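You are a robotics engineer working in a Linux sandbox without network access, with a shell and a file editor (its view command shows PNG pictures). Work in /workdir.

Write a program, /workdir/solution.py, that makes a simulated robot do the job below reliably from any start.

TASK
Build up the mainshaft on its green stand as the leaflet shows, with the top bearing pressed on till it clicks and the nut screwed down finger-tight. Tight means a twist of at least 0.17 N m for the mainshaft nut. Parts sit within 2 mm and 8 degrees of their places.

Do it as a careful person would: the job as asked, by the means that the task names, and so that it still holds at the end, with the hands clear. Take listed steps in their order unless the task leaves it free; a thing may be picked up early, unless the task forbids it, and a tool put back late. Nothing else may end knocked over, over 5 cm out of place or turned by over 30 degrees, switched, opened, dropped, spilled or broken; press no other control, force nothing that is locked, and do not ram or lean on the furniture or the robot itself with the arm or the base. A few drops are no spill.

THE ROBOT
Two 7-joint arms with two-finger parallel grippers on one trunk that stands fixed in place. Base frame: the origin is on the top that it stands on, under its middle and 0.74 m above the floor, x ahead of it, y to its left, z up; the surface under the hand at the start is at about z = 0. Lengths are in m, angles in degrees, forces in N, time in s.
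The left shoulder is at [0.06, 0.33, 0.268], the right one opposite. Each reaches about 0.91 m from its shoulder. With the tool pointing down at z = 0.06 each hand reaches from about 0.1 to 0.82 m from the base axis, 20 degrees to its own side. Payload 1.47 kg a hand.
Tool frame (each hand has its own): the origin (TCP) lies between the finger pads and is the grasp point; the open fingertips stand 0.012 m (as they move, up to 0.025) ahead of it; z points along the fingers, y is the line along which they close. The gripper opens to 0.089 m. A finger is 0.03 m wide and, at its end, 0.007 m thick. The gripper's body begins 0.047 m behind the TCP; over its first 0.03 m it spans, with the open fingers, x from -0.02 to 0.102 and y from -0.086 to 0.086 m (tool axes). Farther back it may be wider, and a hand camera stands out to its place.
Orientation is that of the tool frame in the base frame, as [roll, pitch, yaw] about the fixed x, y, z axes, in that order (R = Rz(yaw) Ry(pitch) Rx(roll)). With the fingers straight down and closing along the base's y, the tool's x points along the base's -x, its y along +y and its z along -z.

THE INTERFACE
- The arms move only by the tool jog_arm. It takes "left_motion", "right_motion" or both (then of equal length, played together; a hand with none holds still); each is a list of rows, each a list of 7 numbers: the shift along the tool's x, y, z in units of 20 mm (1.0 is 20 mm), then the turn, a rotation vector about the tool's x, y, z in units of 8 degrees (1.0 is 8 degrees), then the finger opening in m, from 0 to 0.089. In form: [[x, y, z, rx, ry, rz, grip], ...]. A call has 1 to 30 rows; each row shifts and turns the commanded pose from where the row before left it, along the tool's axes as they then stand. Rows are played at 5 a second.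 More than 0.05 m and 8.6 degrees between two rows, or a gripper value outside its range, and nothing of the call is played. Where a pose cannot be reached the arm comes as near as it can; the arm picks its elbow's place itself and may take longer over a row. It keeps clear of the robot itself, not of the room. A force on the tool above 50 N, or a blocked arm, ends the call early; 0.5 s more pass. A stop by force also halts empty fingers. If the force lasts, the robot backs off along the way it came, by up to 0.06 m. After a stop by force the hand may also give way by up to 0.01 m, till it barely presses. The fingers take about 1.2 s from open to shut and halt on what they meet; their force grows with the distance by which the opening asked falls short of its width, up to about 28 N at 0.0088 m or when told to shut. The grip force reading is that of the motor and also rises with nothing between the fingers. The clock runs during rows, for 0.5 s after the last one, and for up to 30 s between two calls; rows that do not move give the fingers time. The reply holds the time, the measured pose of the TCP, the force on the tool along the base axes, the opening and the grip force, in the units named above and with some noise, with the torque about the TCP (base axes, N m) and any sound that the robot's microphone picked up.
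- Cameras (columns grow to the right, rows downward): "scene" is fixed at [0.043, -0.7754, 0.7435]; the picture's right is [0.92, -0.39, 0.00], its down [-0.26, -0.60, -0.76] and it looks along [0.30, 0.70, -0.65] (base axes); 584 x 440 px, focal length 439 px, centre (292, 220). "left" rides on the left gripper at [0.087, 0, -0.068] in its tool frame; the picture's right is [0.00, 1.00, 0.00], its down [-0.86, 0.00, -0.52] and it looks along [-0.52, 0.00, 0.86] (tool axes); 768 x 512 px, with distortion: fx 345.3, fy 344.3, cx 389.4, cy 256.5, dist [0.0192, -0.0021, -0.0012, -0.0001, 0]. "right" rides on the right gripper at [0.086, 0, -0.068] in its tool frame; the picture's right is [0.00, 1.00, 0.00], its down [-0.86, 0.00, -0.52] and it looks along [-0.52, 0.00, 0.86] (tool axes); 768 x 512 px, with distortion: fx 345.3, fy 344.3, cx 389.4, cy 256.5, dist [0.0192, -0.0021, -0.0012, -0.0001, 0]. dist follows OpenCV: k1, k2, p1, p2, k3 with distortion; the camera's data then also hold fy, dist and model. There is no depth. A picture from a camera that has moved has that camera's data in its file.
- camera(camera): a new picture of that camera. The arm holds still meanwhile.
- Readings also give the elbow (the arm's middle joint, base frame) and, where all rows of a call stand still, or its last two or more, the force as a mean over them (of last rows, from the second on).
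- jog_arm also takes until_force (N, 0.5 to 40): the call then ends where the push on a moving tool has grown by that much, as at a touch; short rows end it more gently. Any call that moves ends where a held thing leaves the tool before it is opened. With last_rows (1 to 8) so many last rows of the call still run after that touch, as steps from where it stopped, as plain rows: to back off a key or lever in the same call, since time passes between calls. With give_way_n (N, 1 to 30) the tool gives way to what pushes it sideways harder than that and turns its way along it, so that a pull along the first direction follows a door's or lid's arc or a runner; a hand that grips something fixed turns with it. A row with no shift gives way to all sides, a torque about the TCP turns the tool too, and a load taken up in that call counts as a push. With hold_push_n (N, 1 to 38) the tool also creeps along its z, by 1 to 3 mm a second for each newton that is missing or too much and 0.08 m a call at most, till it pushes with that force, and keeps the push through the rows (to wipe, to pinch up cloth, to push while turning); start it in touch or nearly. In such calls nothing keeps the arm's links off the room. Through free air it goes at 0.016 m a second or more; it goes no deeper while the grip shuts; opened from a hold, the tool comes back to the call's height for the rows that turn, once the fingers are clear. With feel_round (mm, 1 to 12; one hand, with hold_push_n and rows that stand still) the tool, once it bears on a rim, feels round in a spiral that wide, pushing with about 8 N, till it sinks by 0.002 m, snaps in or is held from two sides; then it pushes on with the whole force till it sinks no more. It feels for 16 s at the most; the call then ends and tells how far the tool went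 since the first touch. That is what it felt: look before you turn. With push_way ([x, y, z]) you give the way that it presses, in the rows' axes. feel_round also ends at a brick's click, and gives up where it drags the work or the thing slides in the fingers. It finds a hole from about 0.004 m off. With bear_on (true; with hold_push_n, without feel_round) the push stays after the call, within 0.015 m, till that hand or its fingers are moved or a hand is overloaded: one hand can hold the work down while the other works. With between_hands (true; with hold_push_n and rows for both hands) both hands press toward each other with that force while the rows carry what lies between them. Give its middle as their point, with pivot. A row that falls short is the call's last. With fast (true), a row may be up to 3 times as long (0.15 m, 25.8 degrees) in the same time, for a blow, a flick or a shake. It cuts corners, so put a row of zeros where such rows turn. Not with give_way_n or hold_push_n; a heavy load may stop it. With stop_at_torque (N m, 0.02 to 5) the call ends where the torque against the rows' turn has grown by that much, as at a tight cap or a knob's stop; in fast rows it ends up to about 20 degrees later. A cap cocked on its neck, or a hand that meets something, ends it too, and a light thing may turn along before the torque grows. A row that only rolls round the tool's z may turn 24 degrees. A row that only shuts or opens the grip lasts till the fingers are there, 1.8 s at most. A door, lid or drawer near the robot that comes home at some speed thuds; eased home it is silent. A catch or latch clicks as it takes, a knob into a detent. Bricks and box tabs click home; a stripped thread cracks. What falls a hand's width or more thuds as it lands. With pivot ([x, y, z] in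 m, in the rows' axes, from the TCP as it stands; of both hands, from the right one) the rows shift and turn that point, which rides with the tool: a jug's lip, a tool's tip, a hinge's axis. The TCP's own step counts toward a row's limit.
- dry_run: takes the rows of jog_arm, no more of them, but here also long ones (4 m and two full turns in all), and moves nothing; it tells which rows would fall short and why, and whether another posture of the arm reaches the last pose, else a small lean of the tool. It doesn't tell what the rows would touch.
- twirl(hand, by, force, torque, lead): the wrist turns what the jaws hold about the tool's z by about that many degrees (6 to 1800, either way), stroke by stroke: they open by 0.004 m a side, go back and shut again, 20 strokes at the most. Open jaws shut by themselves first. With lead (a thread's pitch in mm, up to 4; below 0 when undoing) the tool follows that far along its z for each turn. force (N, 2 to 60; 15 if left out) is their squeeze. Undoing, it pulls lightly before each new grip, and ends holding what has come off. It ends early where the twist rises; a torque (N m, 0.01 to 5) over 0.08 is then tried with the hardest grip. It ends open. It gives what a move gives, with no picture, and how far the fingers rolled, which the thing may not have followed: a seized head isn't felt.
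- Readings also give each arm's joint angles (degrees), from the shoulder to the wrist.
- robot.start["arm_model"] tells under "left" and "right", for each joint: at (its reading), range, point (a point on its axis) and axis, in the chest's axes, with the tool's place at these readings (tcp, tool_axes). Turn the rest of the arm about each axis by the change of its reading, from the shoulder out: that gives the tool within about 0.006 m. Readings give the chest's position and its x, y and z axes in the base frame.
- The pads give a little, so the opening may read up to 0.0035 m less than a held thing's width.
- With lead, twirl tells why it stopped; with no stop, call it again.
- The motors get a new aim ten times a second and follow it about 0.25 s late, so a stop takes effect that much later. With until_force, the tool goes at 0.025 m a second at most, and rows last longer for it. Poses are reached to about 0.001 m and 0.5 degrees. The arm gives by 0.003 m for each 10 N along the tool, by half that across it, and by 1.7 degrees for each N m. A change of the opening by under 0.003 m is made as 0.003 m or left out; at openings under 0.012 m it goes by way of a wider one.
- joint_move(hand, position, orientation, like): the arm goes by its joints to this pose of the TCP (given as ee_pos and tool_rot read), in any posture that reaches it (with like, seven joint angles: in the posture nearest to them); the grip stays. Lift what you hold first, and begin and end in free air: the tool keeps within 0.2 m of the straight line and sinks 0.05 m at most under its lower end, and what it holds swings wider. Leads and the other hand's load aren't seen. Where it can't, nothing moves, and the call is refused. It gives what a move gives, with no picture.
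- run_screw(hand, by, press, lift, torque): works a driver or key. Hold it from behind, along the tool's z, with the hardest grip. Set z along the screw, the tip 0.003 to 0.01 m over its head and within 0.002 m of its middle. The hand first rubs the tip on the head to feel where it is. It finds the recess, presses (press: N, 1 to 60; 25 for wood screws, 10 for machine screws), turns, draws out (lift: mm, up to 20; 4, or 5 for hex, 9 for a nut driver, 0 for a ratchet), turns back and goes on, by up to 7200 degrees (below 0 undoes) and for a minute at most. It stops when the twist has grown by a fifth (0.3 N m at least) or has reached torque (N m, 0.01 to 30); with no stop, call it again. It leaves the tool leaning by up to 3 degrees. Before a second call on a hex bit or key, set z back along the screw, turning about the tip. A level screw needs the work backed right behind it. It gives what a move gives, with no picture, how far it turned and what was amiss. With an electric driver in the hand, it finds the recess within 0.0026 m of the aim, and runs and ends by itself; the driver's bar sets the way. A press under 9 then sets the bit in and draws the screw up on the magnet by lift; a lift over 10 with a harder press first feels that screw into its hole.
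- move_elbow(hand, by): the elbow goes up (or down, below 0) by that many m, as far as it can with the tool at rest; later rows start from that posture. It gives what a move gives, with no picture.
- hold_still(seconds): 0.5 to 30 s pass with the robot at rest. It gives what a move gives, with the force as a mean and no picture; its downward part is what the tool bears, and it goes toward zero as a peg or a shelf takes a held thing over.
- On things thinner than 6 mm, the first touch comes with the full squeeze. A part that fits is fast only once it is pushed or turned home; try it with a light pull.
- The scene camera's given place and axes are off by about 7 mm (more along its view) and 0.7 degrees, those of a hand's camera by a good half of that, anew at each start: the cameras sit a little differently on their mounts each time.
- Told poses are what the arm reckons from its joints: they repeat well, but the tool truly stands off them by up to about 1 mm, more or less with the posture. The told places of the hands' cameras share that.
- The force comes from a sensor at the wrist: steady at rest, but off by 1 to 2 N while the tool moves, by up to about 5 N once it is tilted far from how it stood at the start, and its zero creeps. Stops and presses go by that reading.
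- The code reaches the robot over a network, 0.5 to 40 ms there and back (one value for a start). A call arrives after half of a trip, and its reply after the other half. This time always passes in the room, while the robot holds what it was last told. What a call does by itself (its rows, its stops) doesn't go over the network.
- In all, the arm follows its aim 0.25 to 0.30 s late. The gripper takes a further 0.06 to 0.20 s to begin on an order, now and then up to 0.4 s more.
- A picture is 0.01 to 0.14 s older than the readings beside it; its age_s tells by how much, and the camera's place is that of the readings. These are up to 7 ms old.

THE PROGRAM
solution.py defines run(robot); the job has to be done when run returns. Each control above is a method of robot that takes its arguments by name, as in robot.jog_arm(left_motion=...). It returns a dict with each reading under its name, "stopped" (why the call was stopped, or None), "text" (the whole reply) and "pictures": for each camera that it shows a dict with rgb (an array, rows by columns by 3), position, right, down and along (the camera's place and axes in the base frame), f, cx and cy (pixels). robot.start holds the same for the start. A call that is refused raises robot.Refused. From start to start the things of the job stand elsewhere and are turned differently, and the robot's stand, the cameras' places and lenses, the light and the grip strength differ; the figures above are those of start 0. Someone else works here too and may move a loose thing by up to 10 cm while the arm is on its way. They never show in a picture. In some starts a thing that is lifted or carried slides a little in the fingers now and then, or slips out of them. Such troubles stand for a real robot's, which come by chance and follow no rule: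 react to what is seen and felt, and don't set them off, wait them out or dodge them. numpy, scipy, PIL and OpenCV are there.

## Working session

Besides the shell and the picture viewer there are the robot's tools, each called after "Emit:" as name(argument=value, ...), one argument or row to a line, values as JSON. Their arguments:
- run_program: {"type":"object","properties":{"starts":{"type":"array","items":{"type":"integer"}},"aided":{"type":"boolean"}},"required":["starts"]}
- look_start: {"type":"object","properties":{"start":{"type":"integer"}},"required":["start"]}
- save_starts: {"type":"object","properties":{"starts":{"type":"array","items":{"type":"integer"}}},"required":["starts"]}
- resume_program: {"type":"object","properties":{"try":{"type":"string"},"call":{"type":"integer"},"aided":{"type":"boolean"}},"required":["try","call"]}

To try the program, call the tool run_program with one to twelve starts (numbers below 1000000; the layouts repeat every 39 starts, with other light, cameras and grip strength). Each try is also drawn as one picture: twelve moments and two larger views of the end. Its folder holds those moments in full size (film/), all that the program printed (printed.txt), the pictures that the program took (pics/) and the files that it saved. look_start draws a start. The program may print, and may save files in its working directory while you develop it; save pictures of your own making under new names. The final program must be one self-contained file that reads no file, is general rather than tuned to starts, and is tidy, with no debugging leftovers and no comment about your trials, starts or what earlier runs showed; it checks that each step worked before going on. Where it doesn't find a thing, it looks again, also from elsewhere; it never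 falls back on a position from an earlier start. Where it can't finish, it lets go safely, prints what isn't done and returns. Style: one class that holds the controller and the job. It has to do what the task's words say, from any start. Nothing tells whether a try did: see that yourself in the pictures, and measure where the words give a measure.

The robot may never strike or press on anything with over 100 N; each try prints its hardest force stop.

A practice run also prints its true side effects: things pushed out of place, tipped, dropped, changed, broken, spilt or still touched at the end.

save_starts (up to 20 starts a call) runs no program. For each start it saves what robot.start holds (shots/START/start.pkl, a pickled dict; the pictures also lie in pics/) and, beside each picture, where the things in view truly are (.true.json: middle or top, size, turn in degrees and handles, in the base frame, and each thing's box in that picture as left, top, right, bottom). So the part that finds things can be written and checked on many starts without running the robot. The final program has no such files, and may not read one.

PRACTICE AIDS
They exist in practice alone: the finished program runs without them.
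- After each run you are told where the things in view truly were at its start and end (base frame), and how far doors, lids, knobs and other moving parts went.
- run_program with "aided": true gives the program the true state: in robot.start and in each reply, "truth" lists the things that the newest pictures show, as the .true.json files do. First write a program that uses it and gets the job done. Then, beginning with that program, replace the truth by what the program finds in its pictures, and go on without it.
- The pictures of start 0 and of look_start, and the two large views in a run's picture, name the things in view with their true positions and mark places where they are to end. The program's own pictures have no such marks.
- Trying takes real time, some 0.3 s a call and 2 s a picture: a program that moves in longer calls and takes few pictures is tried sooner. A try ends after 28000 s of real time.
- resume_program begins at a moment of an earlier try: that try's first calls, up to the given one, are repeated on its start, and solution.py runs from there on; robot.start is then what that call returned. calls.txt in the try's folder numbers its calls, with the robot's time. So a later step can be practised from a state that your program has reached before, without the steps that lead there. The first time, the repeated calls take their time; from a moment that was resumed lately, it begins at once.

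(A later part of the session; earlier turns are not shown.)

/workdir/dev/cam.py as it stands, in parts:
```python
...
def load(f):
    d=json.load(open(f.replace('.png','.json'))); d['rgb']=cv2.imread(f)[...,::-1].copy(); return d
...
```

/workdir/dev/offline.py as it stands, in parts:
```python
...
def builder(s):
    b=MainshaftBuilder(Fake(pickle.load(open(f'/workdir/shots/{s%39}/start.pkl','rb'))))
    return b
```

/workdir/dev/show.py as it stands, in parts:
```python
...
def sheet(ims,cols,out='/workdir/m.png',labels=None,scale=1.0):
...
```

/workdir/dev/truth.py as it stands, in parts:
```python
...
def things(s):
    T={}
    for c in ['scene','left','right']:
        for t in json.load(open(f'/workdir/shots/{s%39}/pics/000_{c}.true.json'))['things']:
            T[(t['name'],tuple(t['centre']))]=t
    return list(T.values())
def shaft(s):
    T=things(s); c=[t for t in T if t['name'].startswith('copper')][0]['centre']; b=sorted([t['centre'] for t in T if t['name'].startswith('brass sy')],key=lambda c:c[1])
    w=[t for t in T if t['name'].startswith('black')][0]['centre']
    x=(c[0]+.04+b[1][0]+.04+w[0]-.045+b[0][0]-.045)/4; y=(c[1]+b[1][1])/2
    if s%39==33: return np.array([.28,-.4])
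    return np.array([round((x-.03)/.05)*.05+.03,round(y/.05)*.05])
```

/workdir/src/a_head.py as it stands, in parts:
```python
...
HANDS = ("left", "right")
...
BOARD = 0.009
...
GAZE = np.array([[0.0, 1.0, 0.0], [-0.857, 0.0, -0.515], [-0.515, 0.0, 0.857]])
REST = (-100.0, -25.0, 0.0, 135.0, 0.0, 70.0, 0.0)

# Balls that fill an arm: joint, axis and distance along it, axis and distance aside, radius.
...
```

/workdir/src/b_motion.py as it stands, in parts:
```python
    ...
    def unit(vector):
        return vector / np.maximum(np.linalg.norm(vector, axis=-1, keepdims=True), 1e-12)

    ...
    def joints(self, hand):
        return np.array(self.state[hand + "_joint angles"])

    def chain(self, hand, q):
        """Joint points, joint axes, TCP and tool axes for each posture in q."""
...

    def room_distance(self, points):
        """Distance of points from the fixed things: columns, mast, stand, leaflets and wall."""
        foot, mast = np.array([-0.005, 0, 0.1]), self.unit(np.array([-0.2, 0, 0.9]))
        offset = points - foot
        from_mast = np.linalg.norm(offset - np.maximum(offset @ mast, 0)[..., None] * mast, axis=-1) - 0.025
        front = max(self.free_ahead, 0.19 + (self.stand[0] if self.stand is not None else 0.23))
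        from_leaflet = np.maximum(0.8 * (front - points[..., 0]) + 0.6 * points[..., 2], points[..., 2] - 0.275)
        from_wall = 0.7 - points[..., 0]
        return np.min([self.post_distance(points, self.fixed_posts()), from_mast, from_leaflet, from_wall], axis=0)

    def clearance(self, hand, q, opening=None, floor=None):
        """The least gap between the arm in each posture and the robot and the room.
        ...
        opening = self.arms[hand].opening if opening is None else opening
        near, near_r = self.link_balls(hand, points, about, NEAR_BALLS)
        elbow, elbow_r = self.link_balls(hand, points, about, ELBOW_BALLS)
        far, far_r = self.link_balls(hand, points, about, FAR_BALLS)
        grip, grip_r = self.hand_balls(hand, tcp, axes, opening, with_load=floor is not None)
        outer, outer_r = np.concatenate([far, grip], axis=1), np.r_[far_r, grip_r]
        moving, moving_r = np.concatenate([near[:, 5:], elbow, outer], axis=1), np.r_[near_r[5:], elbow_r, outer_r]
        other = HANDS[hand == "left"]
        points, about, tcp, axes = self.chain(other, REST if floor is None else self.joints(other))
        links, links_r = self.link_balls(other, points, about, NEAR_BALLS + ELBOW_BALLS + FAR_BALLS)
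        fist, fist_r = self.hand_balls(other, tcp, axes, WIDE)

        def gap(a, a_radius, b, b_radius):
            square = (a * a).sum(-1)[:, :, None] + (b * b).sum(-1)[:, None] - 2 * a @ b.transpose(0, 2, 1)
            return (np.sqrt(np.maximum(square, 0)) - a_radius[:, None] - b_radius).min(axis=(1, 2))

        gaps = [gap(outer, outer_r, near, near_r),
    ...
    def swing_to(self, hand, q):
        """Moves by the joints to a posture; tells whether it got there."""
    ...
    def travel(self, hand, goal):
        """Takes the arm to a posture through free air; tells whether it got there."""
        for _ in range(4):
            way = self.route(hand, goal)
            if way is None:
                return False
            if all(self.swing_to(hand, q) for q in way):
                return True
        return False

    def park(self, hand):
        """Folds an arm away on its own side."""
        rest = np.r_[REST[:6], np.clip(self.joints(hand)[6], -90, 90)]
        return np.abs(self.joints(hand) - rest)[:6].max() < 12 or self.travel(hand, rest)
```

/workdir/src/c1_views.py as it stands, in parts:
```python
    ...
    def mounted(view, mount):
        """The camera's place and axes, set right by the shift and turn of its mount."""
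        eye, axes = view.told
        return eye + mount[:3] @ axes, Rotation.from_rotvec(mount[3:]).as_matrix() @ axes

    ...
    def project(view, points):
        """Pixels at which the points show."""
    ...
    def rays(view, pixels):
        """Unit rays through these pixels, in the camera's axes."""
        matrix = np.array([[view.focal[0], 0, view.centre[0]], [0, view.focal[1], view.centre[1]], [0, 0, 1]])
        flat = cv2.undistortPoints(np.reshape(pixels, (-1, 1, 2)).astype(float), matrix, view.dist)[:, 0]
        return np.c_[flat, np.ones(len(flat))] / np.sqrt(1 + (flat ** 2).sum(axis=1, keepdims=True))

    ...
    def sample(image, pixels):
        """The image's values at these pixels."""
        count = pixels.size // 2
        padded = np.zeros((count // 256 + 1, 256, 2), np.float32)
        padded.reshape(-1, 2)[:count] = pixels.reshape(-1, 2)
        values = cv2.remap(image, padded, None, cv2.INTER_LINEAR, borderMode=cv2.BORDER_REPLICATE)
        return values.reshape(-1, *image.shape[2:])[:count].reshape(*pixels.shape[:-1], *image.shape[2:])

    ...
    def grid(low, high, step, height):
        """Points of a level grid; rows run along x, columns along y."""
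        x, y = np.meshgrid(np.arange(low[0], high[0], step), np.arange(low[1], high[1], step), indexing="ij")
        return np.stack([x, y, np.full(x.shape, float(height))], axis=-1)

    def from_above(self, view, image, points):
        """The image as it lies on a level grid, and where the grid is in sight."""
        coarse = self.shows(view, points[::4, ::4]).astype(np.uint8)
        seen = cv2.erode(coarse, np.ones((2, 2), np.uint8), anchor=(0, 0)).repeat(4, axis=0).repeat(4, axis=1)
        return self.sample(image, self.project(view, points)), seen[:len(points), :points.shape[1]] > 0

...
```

```bash
cd /workdir; cat src/e_job.py dev/x2.py dev/x3.py dev/offline.py dev/truth.py dev/show.py
```

```text
    # ------------------------------------------------------------ handling parts

    def go_to(self, plans):
        """Takes a hand to the start of the first of these plans that works, and returns that plan."""
        tried = []
        for plan in plans:
            if len(tried) < 8 and all(np.abs(plan.hover - q).max() > 25 or plan.hand != hand for hand, q in tried):
                tried.append((plan.hand, plan.hover))
                if self.park(HANDS[plan.hand == "left"]) and self.travel(plan.hand, plan.hover):
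                    rows = self.rows(plan.hand, plan.place, plan.axes, plan.opening, 0.01)
                    if not self.robot.dry_run(**{plan.hand + "_motion": rows}).get(plan.hand + " hand would fall short"):
                        return plan
                    print("short", plan.hand, plan.hover.round())  # DEBUG
        return None

    def holds(self, hand):
        """Whether the fingers are shut on something as wide as the held part."""
        width = KINDS[self.arms[hand].held.kind].width
        return self.state[hand + "_grasp_force"] > 10 and abs(self.state[hand + "_gripper_width"] - width) < 0.0045

    def take(self, part):
        """Picks a part up; returns the hand that holds it, or None."""
        kind = KINDS[part.kind]
        for _ in range(4):
            plan = self.go_to(self.grasp_plans(part))
            if plan is None:
                raise Trouble(f"the {kind.name} is out of reach")
            hand, arm = plan.hand, self.arms[plan.hand]
            for back in (0.035, 0.012):
                if not self.sight(hand, part):
                    self.parts.remove(part)
                    return None
                pose = self.grasp_pose(part, plan.yaw, plan.pitch, plan.spare)
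                if (pose is None or np.linalg.norm(pose.place - plan.place) > 0.008
                        or np.abs(pose.axes - plan.axes).max() > 0.15):
                    break
                if not self.move(hand, pose.place + (back + kind.height - kind.hold) * plan.way, pose.axes,
                                 plan.opening, stride=0.025):
                    break
            else:
                self.close_on(hand, part, pose)
                self.move(hand, arm.aim[0] + 0.02 * plan.way, stride=0.01)
                if self.holds(hand) and self.move(hand, plan.place + plan.back * plan.way, stride=0.02) and self.holds(hand):
                    self.parts.remove(part)
                    return hand
                self.let_go(hand, plan.opening)
            self.move(hand, plan.place + plan.back * plan.way, plan.axes)
        return None

    def close_on(self, hand, part, pose):
        """Feels its way down round the part and shuts the fingers."""
        kind, arm = KINDS[part.kind], self.arms[hand]
        growth = self.tip_reach(kind.width) - self.tip_reach(arm.opening)
        thin = kind.height < 0.008 and part.centre[2] - self.ground_height(part.centre[None])[0] < kind.height
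        if not self.move(hand, pose.place - thin * (growth + 0.004) * UP, stride=0.01, until_force=5):
            self.move(hand, arm.aim[0] + (growth + 0.0005) * UP)
        self.move(hand, opening=kind.width - 0.012)
        place, axes = self.pose(hand)
        axis = axes.T @ part.axis
        arm.held = Record(kind=part.kind, centre=axes.T @ (part.centre - place) * (1, 0, 1),
                          axis=self.unit(axis * (1, 0, 1)), mark=axes.T @ part.mark)

    def let_go(self, hand, opening):
        self.move(hand, opening=opening)
        self.arms[hand].held = None

    def hang_over_shaft(self, hand, seat):
        """Brings the held part over the shaft, level and centred; tells whether it is still held."""
        arm = self.arms[hand]
        kind = KINDS[arm.held.kind]
        plan = self.go_to(self.shaft_plans(hand, arm.held, max(seat, 0.13) + kind.height / 2))
        if plan is None:
            raise Trouble(f"the {kind.name} cannot be brought to the shaft")
        if not self.holds(hand) or not self.measure_held(hand):
            return False
        axes = self.swing(arm.aim[1] @ arm.held.axis, UP) @ arm.aim[1]
        self.move_exactly(hand, self.on_shaft(hand, SHAFT_TOP + 0.004, axes), axes)
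        return self.holds(hand)

    def on_shaft(self, hand, underside, axes):
        """Where the TCP stands when the held part is on the shaft with its underside at this height."""
        arm = self.arms[hand]
        return np.r_[arm.shaft, underside + KINDS[arm.held.kind].height / 2] - axes @ arm.held.centre

    def underside(self, hand):
        """The height of the held part's underside."""
        place, axes = self.pose(hand)
        held = self.arms[hand].held
        return (place + axes @ held.centre)[2] - KINDS[held.kind].height / 2

    def lower(self, hand, underside):
        """Lowers the held part along the shaft till it touches; tells whether it got down."""
        arm = self.arms[hand]
        self.move(hand, self.on_shaft(hand, underside, arm.aim[1]), stride=0.01, until_force=5)
        self.report(f"lower {underside*1000:.1f} -> {self.underside(hand)*1000:.1f}", hand)  # DEBUG
        return self.underside(hand) < underside + 0.003

    def mesh_splines(self, hand, underside):
        """Feels at three angles how deep the part sinks on the pointed splines, and turns it to the gaps."""
        first, heights, gap = self.arms[hand].aim[1], [self.underside(hand)], 0.0
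        for trial, twist in enumerate((20, -20, 0, 3, -3)):
            if trial == 2:
                gap = np.degrees(np.angle(-np.array(heights) @ np.exp(2j * np.pi * np.array([0, 1, -1]) / 3))) / 6
            self.move(hand, self.on_shaft(hand, SPLINE_TOP + 0.004, self.arms[hand].aim[1]))
            axes = self.turn(UP, gap + twist) @ first
            self.move_exactly(hand, self.on_shaft(hand, SPLINE_TOP + 0.004, axes), axes)
            if self.lower(hand, underside) or not self.holds(hand):
                return
            heights.append(self.underside(hand))

    def slip_on(self, hand, seat):
        """Leads the held part down the shaft as far as the palm allows."""
        arm = self.arms[hand]
        slope = -arm.held.axis[2]
        room = (arm.held.centre[2] + PALM - 0.008 * np.sqrt(1 - slope ** 2)) / slope - 0.004
        deepest = max(seat - 0.002, SHAFT_TOP - room - KINDS[arm.held.kind].height / 2)
        if not self.lower(hand, deepest) and arm.held.kind in SPLINED:
            self.mesh_splines(hand, deepest)

    def leave_shaft(self, hand):
        arm = self.arms[hand]
        width = KINDS[arm.held.kind].width
        self.let_go(hand, width + 0.012)
        self.move(hand, np.r_[arm.aim[0][:2], SHAFT_TOP + 0.03], opening=max(arm.opening, 0.06))


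# ---- aided job
import sys, pickle, time
sys.path.insert(0,'/workdir/dev')
import truth as TR
class X(MainshaftBuilder):
    def report(s,tag,h):
        r=s.state; st=r['stopped']
        if st: st='TOUCH' if 'as much as was asked' in st else st
        ex=[l for l in r['text'].split('\n') if not any(l.startswith(k) for k in ('time','left_','right_','chest','left joints','right joints','stopped','hardest','stops so'))]
        print(' ',tag,h[0],' '.join('%.1f'%(v*1000) for v in r[h+'_ee_pos']),st or '','F',r[h+'_force'],r[h+'_torque'][2],'w',r[h+'_gripper_width'],r[h+'_grasp_force'],ex or '')
    def cam(s,h,tag):
        r=s.robot.camera(camera=h); s.log.append(dict(tag=tag,hand=h,pic=r['pictures'][h],truth=r['truth'],pose=s.pose(h),q=s.joints(h),opening=s.state[h+'_gripper_width'],held=s.arms[h].held and dict(vars(s.arms[h].held)))); return r['truth']
    def sight(s,h,part):
        T=s.cam(h,'sight '+part.kind)
        T=[t for t in T if TR.SHORT.get(t['name'])==part.kind and t['centre'][2]<0.05]
        if not T: return True
        t=min(T,key=lambda t:np.linalg.norm(t['centre']-part.centre))
        if np.linalg.norm(t['centre']-part.centre)>0.002: print('  moved',t)
        part.centre=np.array(t['centre']); part.mark=s.turn(UP,t['yaw'])[:,0]
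        return True
    def measure_held(s,h):
        held=s.arms[h].held
        T=[t for t in s.cam(h,'held '+held.kind) if TR.SHORT.get(t['name'])==held.kind and t['centre'][2]>0.2]
        if not T: return False
        p,R=s.pose(h); c=R.T@(T[0]['centre']-p)
        print('  held',(held.centre*1000).round(1),(c*1000).round(1),T[0]['tilt'])
        if np.linalg.norm(c-held.centre)>0.002: held.centre=c*(1,0,1)
        return True
    def go(s,start):
        s.log=[]
        s.stand=S=TR.shaft(start)
        s.parts=[Record(kind=TR.SHORT[t['name']],centre=np.array(t['centre']),axis=UP.copy(),mark=s.turn(UP,t['yaw'])[:,0]) for t in TR.things(start) if t['name'] in TR.SHORT]
        s.boards=[Record(centre=np.array(t['centre'][:2]),yaw=t['yaw'],half=0.125) for t in TR.things(start) if 'board' in t['name']]
        for h in HANDS:
            s.park(h); s.arms[h].shaft=S
            s.arms[h].over_shaft=s.shaft_plans(h,Record(centre=np.array([0,0,0.02]),axis=-UP),0.14)
        for kind,seat in STEPS:
            K=KINDS[kind]
            part=next(p for p in s.parts if p.kind==kind)
            print('==',kind,s.state['time'])
            h=s.take(part); arm=s.arms[h]
            if not s.hang_over_shaft(h,seat): s.report('lost',h); return
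            s.slip_on(h,seat)
            if kind=='bearing':
                for f in (15,25,37):
                    s.note(s.robot.jog_arm(**{h+'_motion':[[0,0,0,0,0,0,arm.opening]]*15},hold_push_n=f)); s.report('press%d bottom %.1f'%(f,s.underside(h)*1000),h)
                    arm.aim=s.pose(h)
                    if 'click' in s.state['text']: break
            if kind=='nut':
                for k in range(5):
                    s.note(s.robot.twirl(hand=h,by=1800,lead=1.5,torque=0.25,force=20)); s.report('twirl',h)
                    print([(t['centre'],t['yaw'],t['tilt'],t['foot_top_z']) for t in s.cam(h,'twirled') if 'mainshaft nut' in t['name']],s.state['time'])
                    if 'twist' in s.state['text']: break
                arm.aim=s.pose(h)
            s.leave_shaft(h)
            s.stack_top=max(s.stack_top,seat+K.height)
            T=s.cam(h,'placed '+kind)
            print('  ->',[(t['centre'],t['tilt'],t['yaw'],t['foot_top_z']) for t in T if np.hypot(*(t['centre'][:2]-S))<0.03 and TR.SHORT.get(t['name'])==kind][-1:],'seat',seat,s.sounds); s.sounds=''
            s.move(h,arm.aim[0]+0.03*UP)
        for h in HANDS: s.park(h)
def run(robot):
    import os
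    x=X(robot)
    try: x.go(int(os.getcwd().split('start')[-1]))
    finally: pickle.dump(x.log,open('log.pkl','wb')); print('\n'*3000)

# ---- survey data
import sys, pickle, time
sys.path.insert(0,'/workdir/dev')
import truth as TR
class Spy:
    def __init__(s,r): s.r=r; s.start=r.start; s.Refused=r.Refused; s.truth=None
    def camera(s,**k):
        x=s.r.camera(**k); s.truth=x.get('truth'); return x
    def __getattr__(s,n): return getattr(s.r,n)
class X(MainshaftBuilder):
    def picture(s,h):
        v=MainshaftBuilder.picture(s,h); v.truth=s.robot.truth; v.q=s.joints(h); v.tag=s.tag; s.log.append(v); return v
    def go(s,start):
        s.log=[]; s.tag='stand'; t0=time.time()
        s.find_stand(); print('stand',s.stand.round(3),TR.shaft(start).round(2),len(s.log))
        for h in HANDS:
            arm=s.arms[h]
            print(h,s.park(HANDS[h=='left']))
            s.tag='circle'; n=len(s.circle_shaft(h))
            cells=s.grid((0,s.stand[1]-0.48),(s.stand[0]+0.24,s.stand[1]+0.49),0.03,0.015).reshape(-1,3)
            cells=cells[cells[:,1]*arm.side<0.04]
            s.tag='survey'; m=len(s.look_over(h,cells,0.3,7)); print(h,n,m,s.state['time'],round(time.time()-t0))
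def run(robot):
    import os
    x=X(Spy(robot))
    try: x.go(int(os.getcwd().split('start')[-1]))
    finally: pickle.dump(dict(views=x.log,stand=x.stand),open('survey.pkl','wb'))
import sys,pickle,types,time; sys.path.insert(0,'/workdir/dev')
import numpy as np
from truth import *
src=''.join(open(f'/workdir/src/{f}').read() for f in sorted(__import__('os').listdir('/workdir/src')) if f.endswith('.py'))
exec(compile(src,'src','exec'),globals())
class Fake:
    class Refused(Exception): pass
    def __init__(s,st): s.start=st
def truth_part(t):
    return Record(kind=SHORT[t['name']],centre=np.array(t['centre']),axis=UP.copy(),mark=np.array([np.cos(np.radians(t['yaw'])),np.sin(np.radians(t['yaw'])),0]),tilt=t['tilt'])
def builder(s):
    b=MainshaftBuilder(Fake(pickle.load(open(f'/workdir/shots/{s%39}/start.pkl','rb'))))
    return b
import json,numpy as np
SHORT={'copper thrust ring':'copper','needle bearing':'needle','red-ringed gear':'red','brass synchro ring':'brass','synchro hub':'hub','grooved shift sleeve':'shift','blue-ringed gear':'blue','yellow-ringed gear':'yellow','distance sleeve':'spacer','green-ringed gear':'green','mainshaft bearing':'bearing','black lock washer':'washer','mainshaft nut':'nut'}
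def things(s):
    T={}
    for c in ['scene','left','right']:
        for t in json.load(open(f'/workdir/shots/{s%39}/pics/000_{c}.true.json'))['things']:
            T[(t['name'],tuple(t['centre']))]=t
    return list(T.values())
def shaft(s):
    T=things(s); c=[t for t in T if t['name'].startswith('copper')][0]['centre']; b=sorted([t['centre'] for t in T if t['name'].startswith('brass sy')],key=lambda c:c[1])
    w=[t for t in T if t['name'].startswith('black')][0]['centre']
    x=(c[0]+.04+b[1][0]+.04+w[0]-.045+b[0][0]-.045)/4; y=(c[1]+b[1][1])/2
    if s%39==33: return np.array([.28,-.4])
    return np.array([round((x-.03)/.05)*.05+.03,round(y/.05)*.05])
import numpy as np, cv2
def sheet(ims,cols,out='/workdir/m.png',labels=None,scale=1.0):
    ims=[cv2.resize(i,None,fx=scale,fy=scale,interpolation=cv2.INTER_AREA if scale<1 else cv2.INTER_CUBIC) if scale!=1 else i.copy() for i in ims]
    H=max(i.shape[0] for i in ims);W=max(i.shape[1] for i in ims)
    m=np.zeros((H*((len(ims)+cols-1)//cols),W*cols,3),np.uint8)
    for k,i in enumerate(ims):
        if i.ndim==2: i=np.dstack([i]*3)
        i=np.ascontiguousarray(np.clip(i,0,255).astype(np.uint8))
        if labels:
            for n,t in enumerate(str(labels[k]).split('\n')):
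                cv2.putText(i,t,(2,11+11*n),0,0.38,(0,0,0),3); cv2.putText(i,t,(2,11+11*n),0,0.38,(255,255,0),1)
        m[k//cols*H:k//cols*H+i.shape[0],k%cols*W:k%cols*W+i.shape[1]]=i
    cv2.imwrite(out,m[...,::-1])
```

View /workdir/m.png

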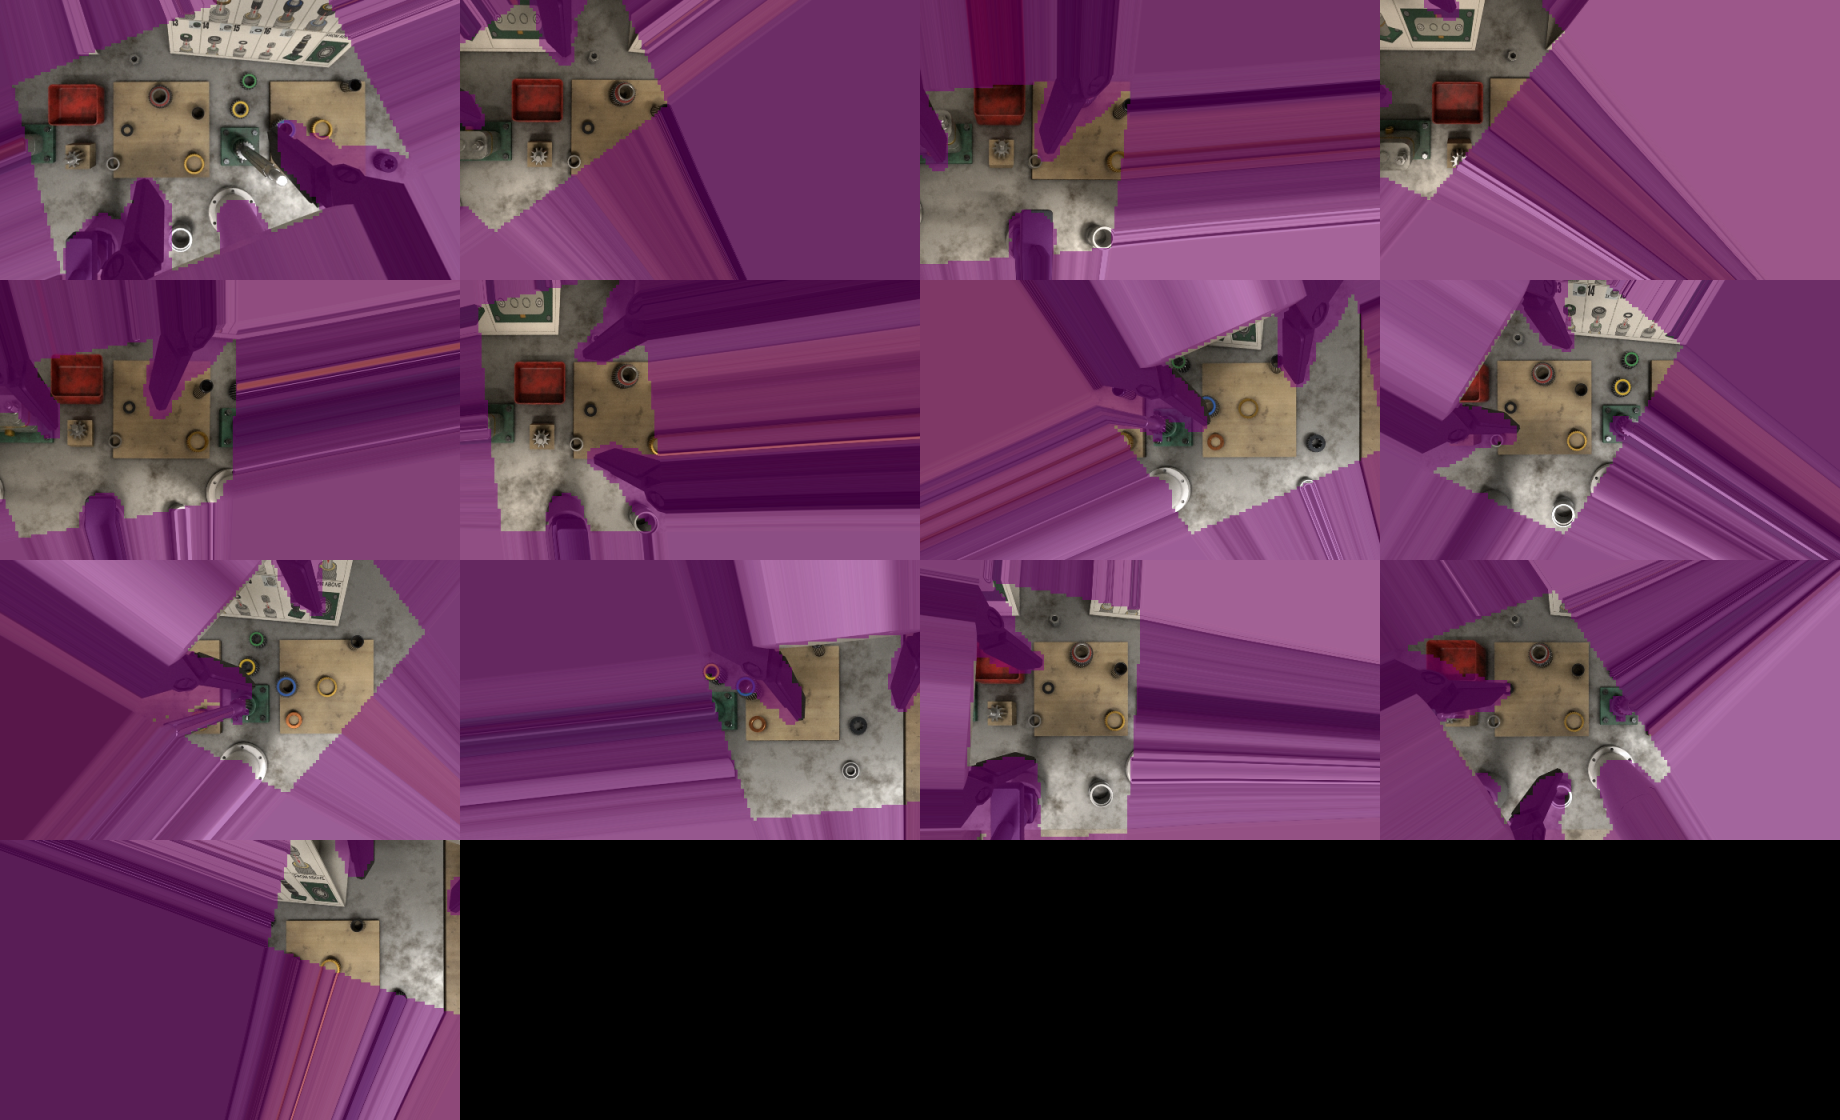

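View /workdir/start0/pics/000_scene.png

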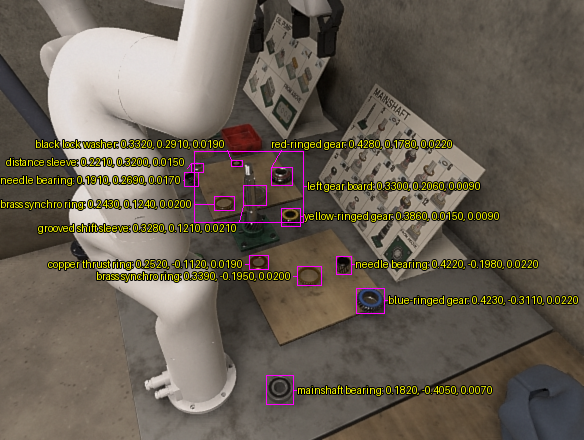

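```bash
cd /workdir; ls runs/017_start9 runs/017_start9/*/ | head -60; cat runs/017_start9/calls.txt | cut -c1-220; cat runs/017_start9/printed.txt
```

```text
runs/017_start9:
calls.txt
film
film.png
pics
printed.txt
solution.py
survey.pkl

runs/017_start9/film/:
00_0s.png
01_5s.png
02_11s.png
03_19s.png
04_25s.png
05_31s.png
06_37s.png
07_42s.png
08_49s.png
09_55s.png
10_61s.png
11_61s.png

runs/017_start9/pics/:
000_left.json
000_left.png
000_right.json
000_right.png
000_scene.json
000_scene.png
002_right.json
002_right.png
007_left.json
007_left.png
009_left.json
009_left.png
012_left.json
012_left.png
014_left.json
014_left.png
017_left.json
017_left.png
027_right.json
027_right.png
029_right.json
029_right.png
031_right.json
031_right.png
034_right.json
034_right.png
036_right.json
036_right.png
038_right.json
038_right.png
042_right.json
042_right.png
044_right.json
044_right.png
047_right.json
047_right.png
1 3.0 s joint_move
2 3.0 s camera
3 5.2 s joint_move
4 7.0 s joint_move
5 8.5 s joint_move
6 8.5 s camera
7 9.9 s joint_move
8 9.9 s camera
9 11.4 s joint_move
10 11.4 s camera
11 12.9 s joint_move
12 12.9 s camera
13 19.2 s joint_move
14 19.2 s camera
15 21.6 s joint_move
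16 23.2 s joint_move
17 24.2 s joint_move
18 25.2 s joint_move
19 26.2 s joint_move
20 29.9 s joint_move
21 30.6 s jog_arm
22 30.7 s camera
23 32.9 s jog_arm
24 32.9 s camera
25 35.0 s jog_arm
26 35.0 s camera
27 37.2 s jog_arm
28 37.2 s camera
29 39.4 s jog_arm
30 39.4 s camera
31 41.6 s jog_arm
32 41.6 s camera
33 42.4 s jog_arm
34 44.2 s joint_move
35 44.2 s camera
36 46.5 s joint_move
37 46.5 s camera
38 48.5 s joint_move
39 48.5 s camera
40 50.2 s joint_move
41 50.2 s camera
42 52.4 s joint_move
43 55.1 s joint_move
44 55.1 s camera
45 57.4 s joint_move
46 57.4 s camera
47 58.9 s joint_move
48 61.1 s joint_move
49 61.1 s camera
stand [ 0.235 -0.338] [ 0.23 -0.35] 1
left True
left 0 5 19.2 25
right False
right 6 7 61.1 96
```

```bash
cd /workdir; cat > t.py <<'E'
import sys; sys.path.insert(0,'dev')
from offline import *
from show import sheet
ims=[];L=[]
for s in (9,0,33,4):
    st=pickle.load(open(f'shots/{s}/start.pkl','rb'))
    p=st['pictures']['scene']; rgb=np.array(p['rgb']).copy()
    A=np.array([p['right'],p['down'],p['along']]); e=np.array(p['position'])
    S=shaft(s)
    def pr(P):
        l=(np.array(P)-e)@A.T; return (int(2*(p['cx']+p['f']*l[0]/l[2])),int(2*(p['cy']+p['f']*l[1]/l[2])))
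    im=cv2.resize(rgb,None,fx=2,fy=2,interpolation=cv2.INTER_CUBIC)
    for dy in (0.8,0.9,1.0,1.1):
        cv2.line(im,pr([0.2,S[1]+dy,0]),pr([0.8,S[1]+dy,0]),(255,0,0),1)
    for x in (0.6,0.7,0.8):
        cv2.line(im,pr([x,S[1]-0.4,0]),pr([x,S[1]+1.1,0]),(0,255,0),1)
    ims.append(im[:600,150:1050]); L.append(f'{s} {S}')
sheet(ims,2,labels=L)
E
python3 t.py
```

```text
(no output)
```

View /workdir/m.png

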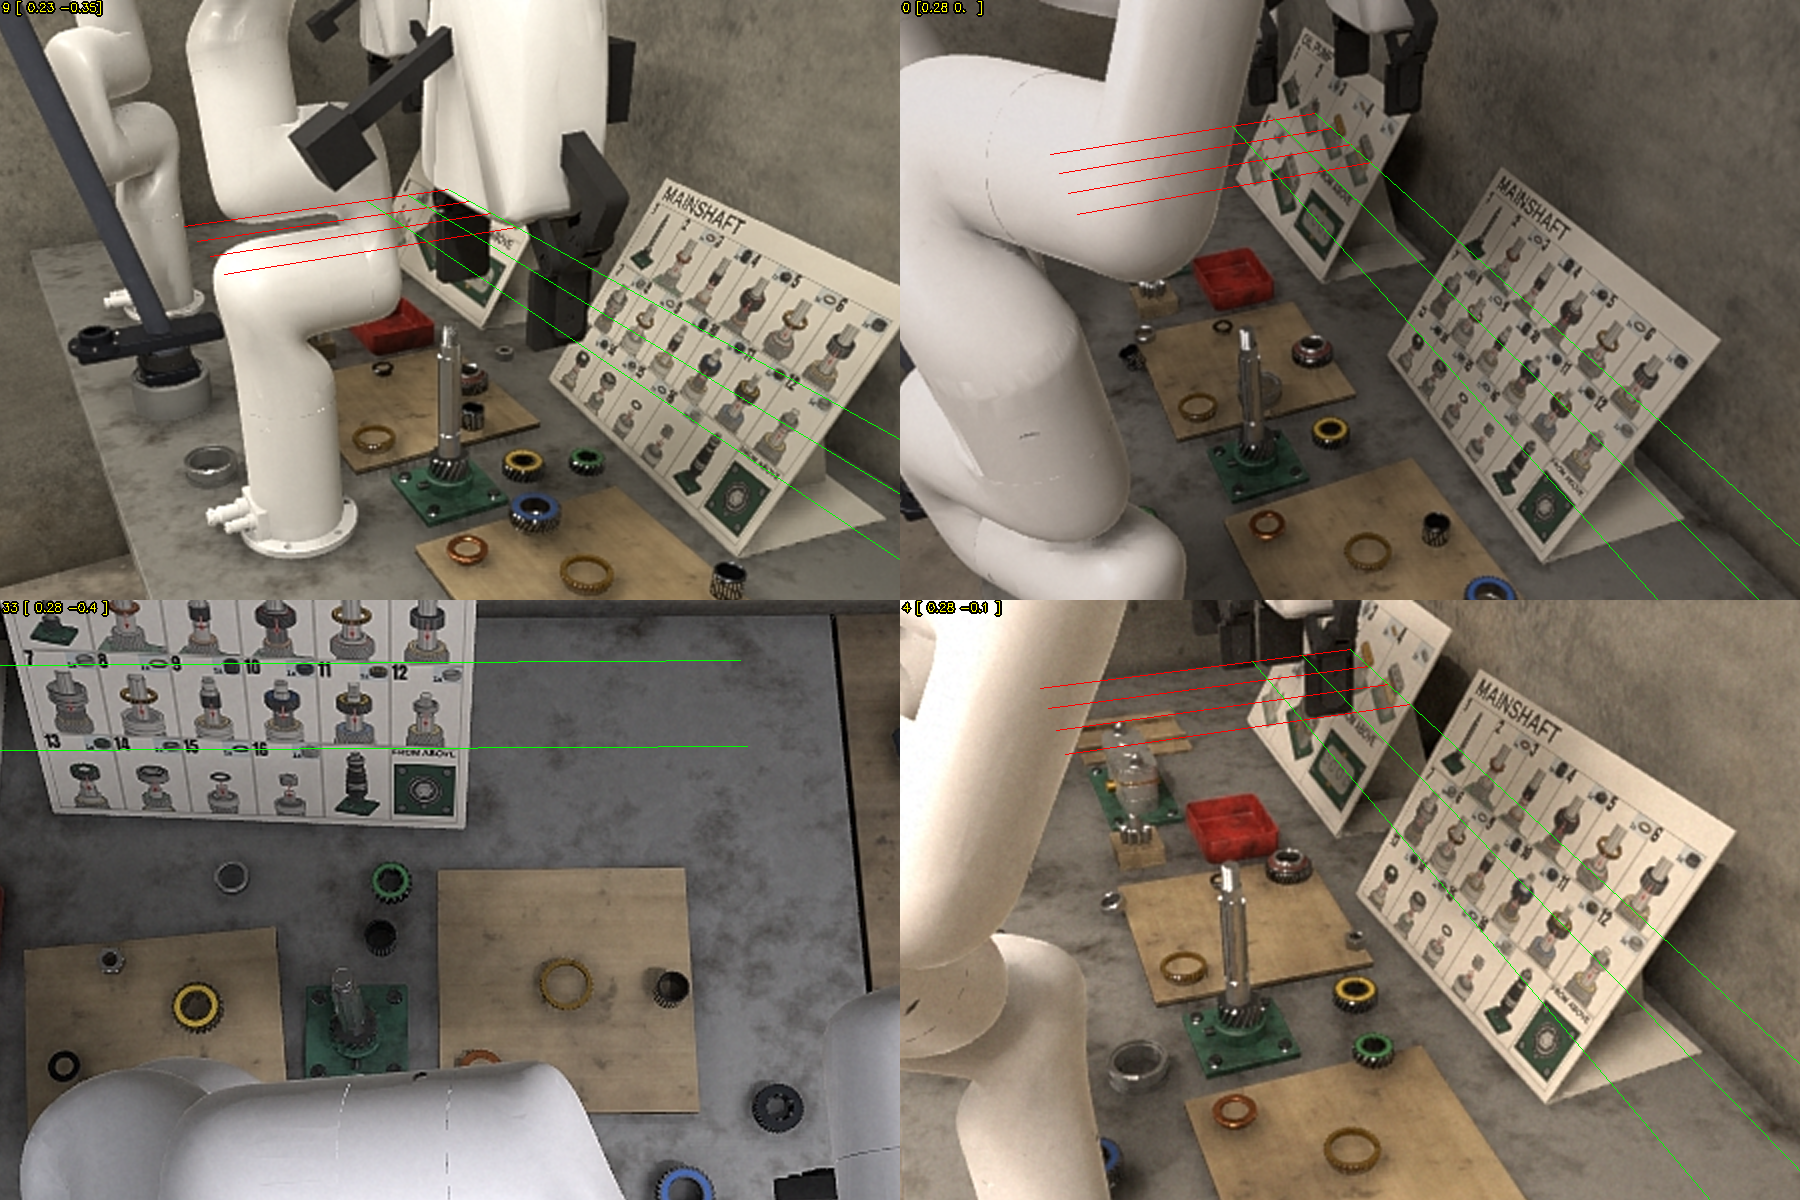

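```bash
cd /workdir; python3 - <<'E'
import re
p='src/b_motion.py'; s=open(p).read()
s=s.replace('''        from_wall = 0.7 - points[..., 0]
''','''        from_wall = np.minimum(0.7 - points[..., 0], self.side_wall() - points[..., 1])
''')
s=s.replace('''    def room_distance(self, points):
        """Distance of points from the fixed things: columns, mast, stand, leaflets and wall."""''','''    def side_wall(self):
        """How far to the left the bench is free of the wall at its end."""
        return 0.65 if self.stand is None else max(0.65, self.stand[1] + 1.03)

    def room_distance(self, points):
        """Distance of points from the fixed things: columns, mast, stand, leaflets and walls."""''')
s=s.replace("self.chain(other, REST if floor is None else self.joints(other))","self.chain(other, self.rest(other) if floor is None else self.joints(other))")
s=s.replace('''    def park(self, hand):
        """Folds an arm away on its own side."""
        rest = np.r_[REST[:6], np.clip(self.joints(hand)[6], -90, 90)]
''','''    def rest(self, hand):
        """The posture in which an arm is folded away on its own side, short of the wall."""
        room = (self.side_wall() - 0.15 - self.arms[hand].point[0, 1]) / 0.35
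        first = -np.degrees(np.arcsin(room)) if hand == "left" and room < 1 else -100
        return np.array([first, -25, 0, 135, 0, 70, np.clip(self.joints(hand)[6], -90, 90)])

    def park(self, hand):
        rest = self.rest(hand)
''')
s=s.replace('''            if all(self.swing_to(hand, q) for q in way):
                return True
        return False
''','''            if all(self.swing_to(hand, q) for q in way):
                return True
            if self.state["stopped"]:
                break
        return False
''')
open(p,'w').write(s)
p='src/a_head.py'; s=open(p).read()
s=s.replace("REST = (-100.0, -25.0, 0.0, 135.0, 0.0, 70.0, 0.0)\n","")
open(p,'w').write(s)
E
cat > dev/sv.py <<'E'
import glob
from offline import *
def load(s,run=None):
    f=sorted(glob.glob(f'/workdir/runs/{run or "*"}_start{s}/survey.pkl'))[-1]
    d=pickle.load(open(f,'rb'))
    b=builder(s); b.stand=d['stand']; b.views=d['views']
    T={}
    for v in b.views:
        for t in v.truth or []: T[(t['name'],tuple(np.round(t['centre'],3)))]=t
    for t in things(s): T[(t['name'],tuple(np.round(t['centre'],3)))]=t
    b.truth=list(T.values())
    return b
E
cat > t.py <<'E'
import sys; sys.path.insert(0,'dev')
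from sv import *
from show import sheet
b=load(4)
ims=[v.rgb for v in b.views if v.tag=='circle' and v.hand=='right']
sheet(ims,3,scale=0.8)
for h in HANDS: print(b.rest(h), b.chain(h,b.rest(h))[2])
b=load(9)
for h in HANDS: print(b.rest(h), b.chain(h,b.rest(h))[2], b.clearance(h,b.rest(h)[None],floor=0.03))
E
python3 t.py
```

```text
[-100.  -25.    0.  135.    0.   70.  -90.] [[-4.43079907e-04  6.72836419e-01  2.64746401e-01]]
[-100.  -25.    0.  135.    0.   70.  -90.] [[-5.08394271e-04 -6.72769336e-01  2.64727874e-01]]
[-37.28025887 -25.           0.         135.           0.
  70.         -90.        ] [[0.33712577 0.54081015 0.26481883]] [0.08804312]
[-100.  -25.    0.  135.    0.   70.   90.] [[-2.33488419e-04 -6.72905212e-01  2.64724716e-01]] [0.08804507]
```

View /workdir/m.png

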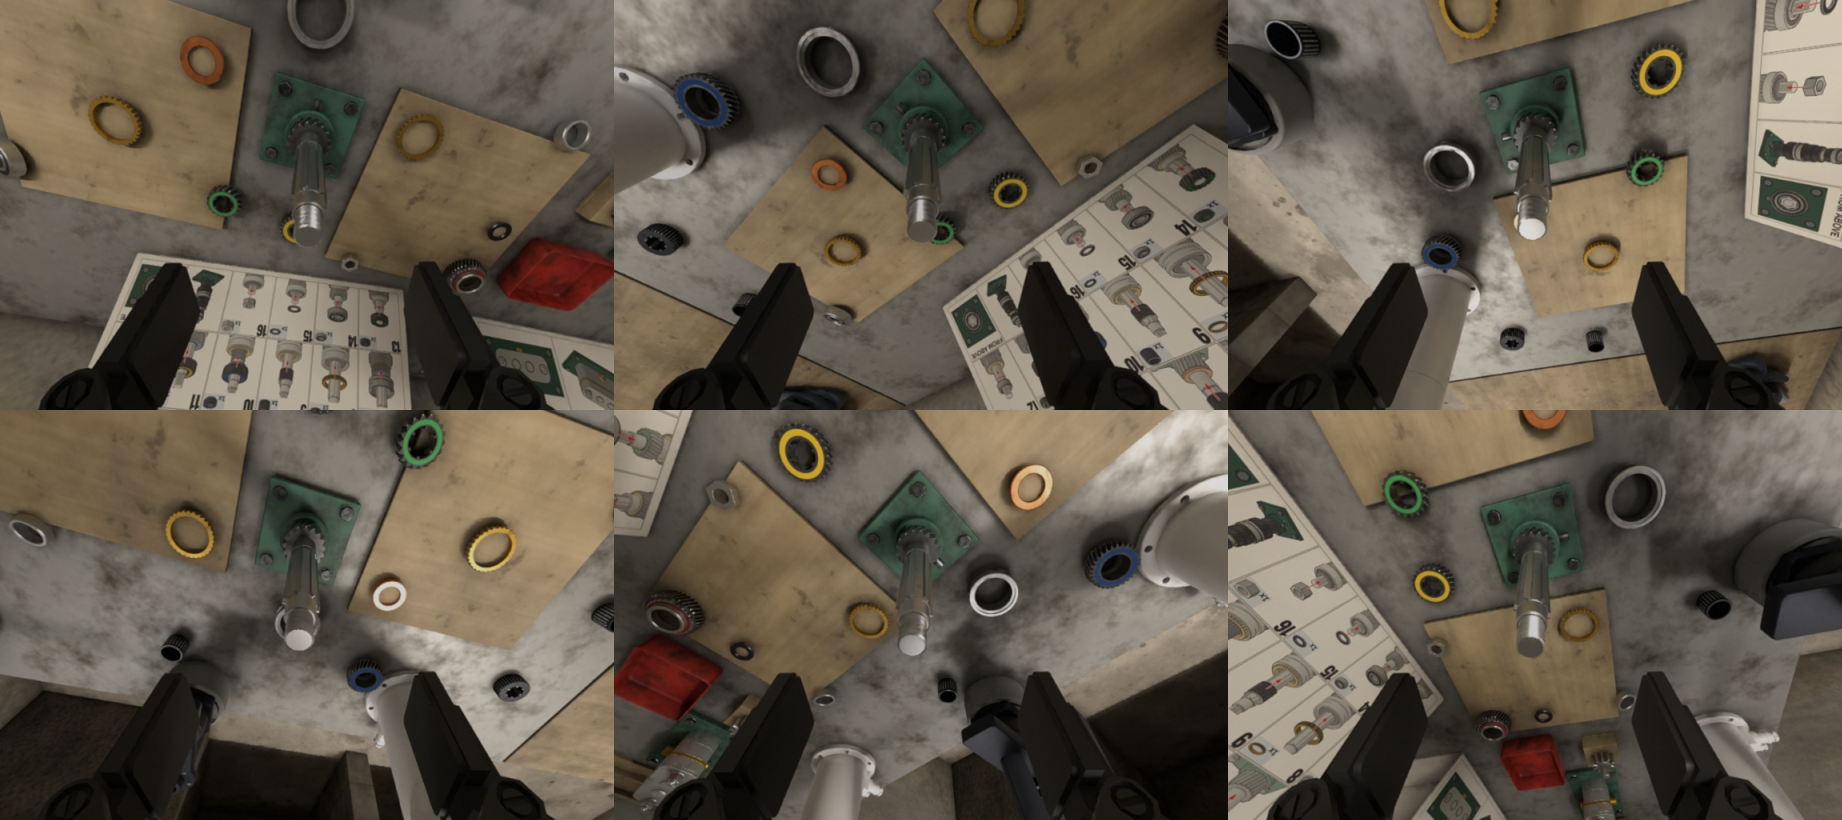

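```bash
cd /workdir; cat > src/c2_calib.py <<'E'

    def bench_grid(self, step, height):
        """A level grid over the part of the bench on which the parts may lie."""
        x, y = self.stand
        return self.grid((-0.06, y - 0.52), (x + 0.28, y + 0.54), step, height)

    @staticmethod
    def woody(rgb):
        """How much these colours are like a board's rather than like the grey bench."""
        return np.log((rgb[..., 0] + 8) / (rgb[..., 2] + 8))

    def common_marks(self, views):
        """Marks on the bench that show in two pictures: both indices, and the pixels in each."""
        points, flats, marks = self.bench_grid(0.001, 0.004), [], []
        for view in views:
            flat, seen = self.from_above(view, np.log(view.rgb.mean(axis=2, dtype=np.float32) + 12), points)
            fine = cv2.GaussianBlur(flat, (0, 0), 1.2) - cv2.GaussianBlur(flat, (0, 0), 6)
            seen &= self.unit(view.eye - points)[..., 2] > 0.6
            flats.append(((128 + 127 * np.tanh(fine / 0.15)).astype(np.uint8),
                          cv2.erode(seen.astype(np.uint8), np.ones((25, 25), np.uint8), borderValue=0)))
        for i, j in zip(*np.triu_indices(len(views), 1)):
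            (a, in_a), (b, in_b) = flats[i], flats[j]
            here = cv2.goodFeaturesToTrack(a, 150, 0.002, 14, mask=in_a & in_b, blockSize=9)
            if here is None:
                continue
            there = cv2.calcOpticalFlowPyrLK(a, b, here, None, winSize=(21, 21), maxLevel=2)[0]
            window = np.mgrid[-9:10:2, -9:10:2].reshape(2, -1).T
            patches = [self.sample(image.astype(np.float32), at + window) for image, at in ((a, here), (b, there))]
            alike = np.prod([self.unit(p - p.mean(axis=1, keepdims=True)) for p in patches], axis=0).sum(axis=1)
            good = (alike > 0.85) & (np.linalg.norm(there - here, axis=2)[:, 0] < 25)
            pixels = [self.project(views[k], points[0, 0] + 0.001 * np.c_[at[good, 0, ::-1], np.zeros(good.sum())])
                      for k, at in ((i, here), (j, there))]
            marks += [(i, j, *pair) for pair in np.hstack(pixels)]
        return np.array(marks).reshape(-1, 6)

    def calibrate(self, hand, views, exact):
        """Finds how the camera sits on its mount: the rays to a mark must meet, most of them on the bench.

        The first views, as many as exact tells, differ by a turn of the wrist alone and count most.
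        """
        marks = self.common_marks(views)
        index = marks[:, :2].astype(int).T
        local = [self.rays(views[0], marks[:, 2:4]), self.rays(views[0], marks[:, 4:6])]
        weight = np.where((index < exact).all(axis=0), 1 / 0.0002, 1 / 0.0008)

        def meeting(mount):
            eyes, axes = map(np.array, zip(*(self.mounted(view, mount) for view in views)))
            a, b = (np.einsum("ni,nij->nj", rays, axes[k]) for rays, k in zip(local, index))
            across, base = np.cross(a, b), eyes[index[1]] - eyes[index[0]]
            length = (np.cross(base, b) * across).sum(axis=1) / (across * across).sum(axis=1)
            return (base * self.unit(across)).sum(axis=1), eyes[index[0], 2] + length * a[:, 2], np.linalg.norm(across, axis=1)

        def errors(mount, level):
            gap, height, spread = meeting(mount)
            return np.r_[gap * weight, level * (height - ground) * spread / 0.0008, mount / ((0.004,) * 3 + (0.007,) * 3)]

        mount, ground = np.zeros(6), 0.0
        mount = least_squares(errors, mount, args=(0,), loss="soft_l1", x_scale=0.001).x
        heights = meeting(mount)[1]
        counts = ndimage.gaussian_filter1d(np.histogram(heights, np.arange(-0.02, 0.0301, 0.0005))[0].astype(float), 2)
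        level = -0.01975 + 0.0005 * np.argmax(np.sqrt(counts[:-18] * counts[18:]))
        ground = BOARD * (heights > level + BOARD / 2)
        on_ground = np.abs(heights - level - ground) < 0.003
        mount = least_squares(errors, mount, args=(on_ground,), loss="soft_l1", x_scale=0.001).x
        mount = least_squares(errors, mount, args=(on_ground,), loss="cauchy", x_scale=0.001).x
        self.dbg = (meeting(mount), weight, on_ground, level, ground)  # DEBUG
        self.arms[hand].mount = mount
        for view in views:
            view.eye, view.axes = self.mounted(view, mount)
E
cat > t.py <<'E'
import sys; sys.path.insert(0,'dev')
from sv import *
np.set_printoptions(suppress=True,precision=2,linewidth=200)
for s in (1,4,9,17,28,29):
    b=load(s)
    for h in HANDS:
        V=sorted([v for v in b.views if v.hand==h],key=lambda v:v.tag!='circle'); n=sum(v.tag=='circle' for v in V)
        t=time.time(); b.calibrate(h,V,n); (gap,H,sp),w,og,lev,g=b.dbg
        ex=w>2000
        print(s,h,n,len(V),'marks',len(gap),ex.sum(),'ground',og.sum(),'lev %.1f'%(lev*1000),'mount',b.arms[h].mount[:3]*1000,np.degrees(b.arms[h].mount[3:]),'gap %.2f %.2f'%(np.median(np.abs(gap[ex]))*1000 if n else 0,np.median(np.abs(gap[~ex]))*1000),'H',np.median(H[og&(g==0)])*1000,np.median(H[og&(g>0)])*1000,'t %.1f'%(time.time()-t))
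E
python3 t.py
```

```text
1 left 6 13 marks 5556 1733 ground 4628 lev 0.3 mount [0.62 1.9  0.21] [ 0.19 -0.08  0.34] gap 0.32 0.34 H 0.018761181771298485 8.964698723978316 t 1.9
1 right 6 14 marks 7336 1713 ground 6092 lev 0.8 mount [ 2.42 -1.58  3.64] [ 0.2  -0.05  0.16] gap 0.30 0.31 H 0.16254011187888384 9.085447294118143 t 2.3
4 left 6 13 marks 5971 1736 ground 4812 lev 0.3 mount [-2.16 -3.59 -1.68] [0.42 0.24 0.11] gap 0.35 0.29 H 0.08033221435921334 9.0168595627102 t 2.2
4 right 6 14 marks 6829 1672 ground 5214 lev 0.8 mount [ 4.62 -1.88 -1.48] [ 0.24 -0.01 -0.26] gap 0.33 0.38 H 0.26585433831949334 9.123787101973424 t 2.3
9 left 0 5 marks 678 0 ground 354 lev -7.8 mount [ 1.46 -1.52 -2.74] [-0.48 -0.04  0.22] gap 0.00 0.33 H 0.09520950527375227 8.570451932141786 t 0.6
9 right 6 14 marks 4606 1143 ground 2855 lev 0.3 mount [  3.88   0.81 -12.73] [-0.07 -0.19 -0.23] gap 0.39 0.53 H 0.09602665938451826 9.023509527920304 t 1.8
17 left 6 13 marks 5140 1722 ground 4032 lev 0.3 mount [ 0.17 -2.82  2.52] [ 0.37 -0.31  0.21] gap 0.35 0.36 H -0.05008008115620077 9.172448034472037 t 1.9
17 right 6 14 marks 7118 1746 ground 5602 lev 0.3 mount [1.89 0.45 5.43] [ 0.22 -0.15 -0.18] gap 0.24 0.33 H 0.04183643152960714 9.090425147167958 t 2.1
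28 left 0 6 marks 979 0 ground 701 lev -5.2 mount [-5.55  2.48  1.48] [0.18 0.25 0.15] gap 0.00 0.32 H 0.06720296717019347 8.937848854845054 t 0.7
28 right 6 14 marks 6258 1644 ground 3844 lev 3.2 mount [-1.33 -3.92  7.96] [-0.01  0.28 -0.57] gap 0.47 1.06 H 0.8254489876480808 9.690777223983066 t 2.1
29 left 6 14 marks 7589 1847 ground 5425 lev 0.3 mount [-2.89 -0.84  1.13] [ 0.12 -0.2  -0.52] gap 0.58 0.56 H 0.03719212189012833 9.05031114081617 t 2.4
29 right 6 14 marks 8001 1816 ground 6427 lev 0.3 mount [ 0.23 -0.69 -5.79] [ 0.1  -0.12  0.25] gap 0.36 0.42 H 0.1223815728574329 9.053015515220586 t 2.5
```

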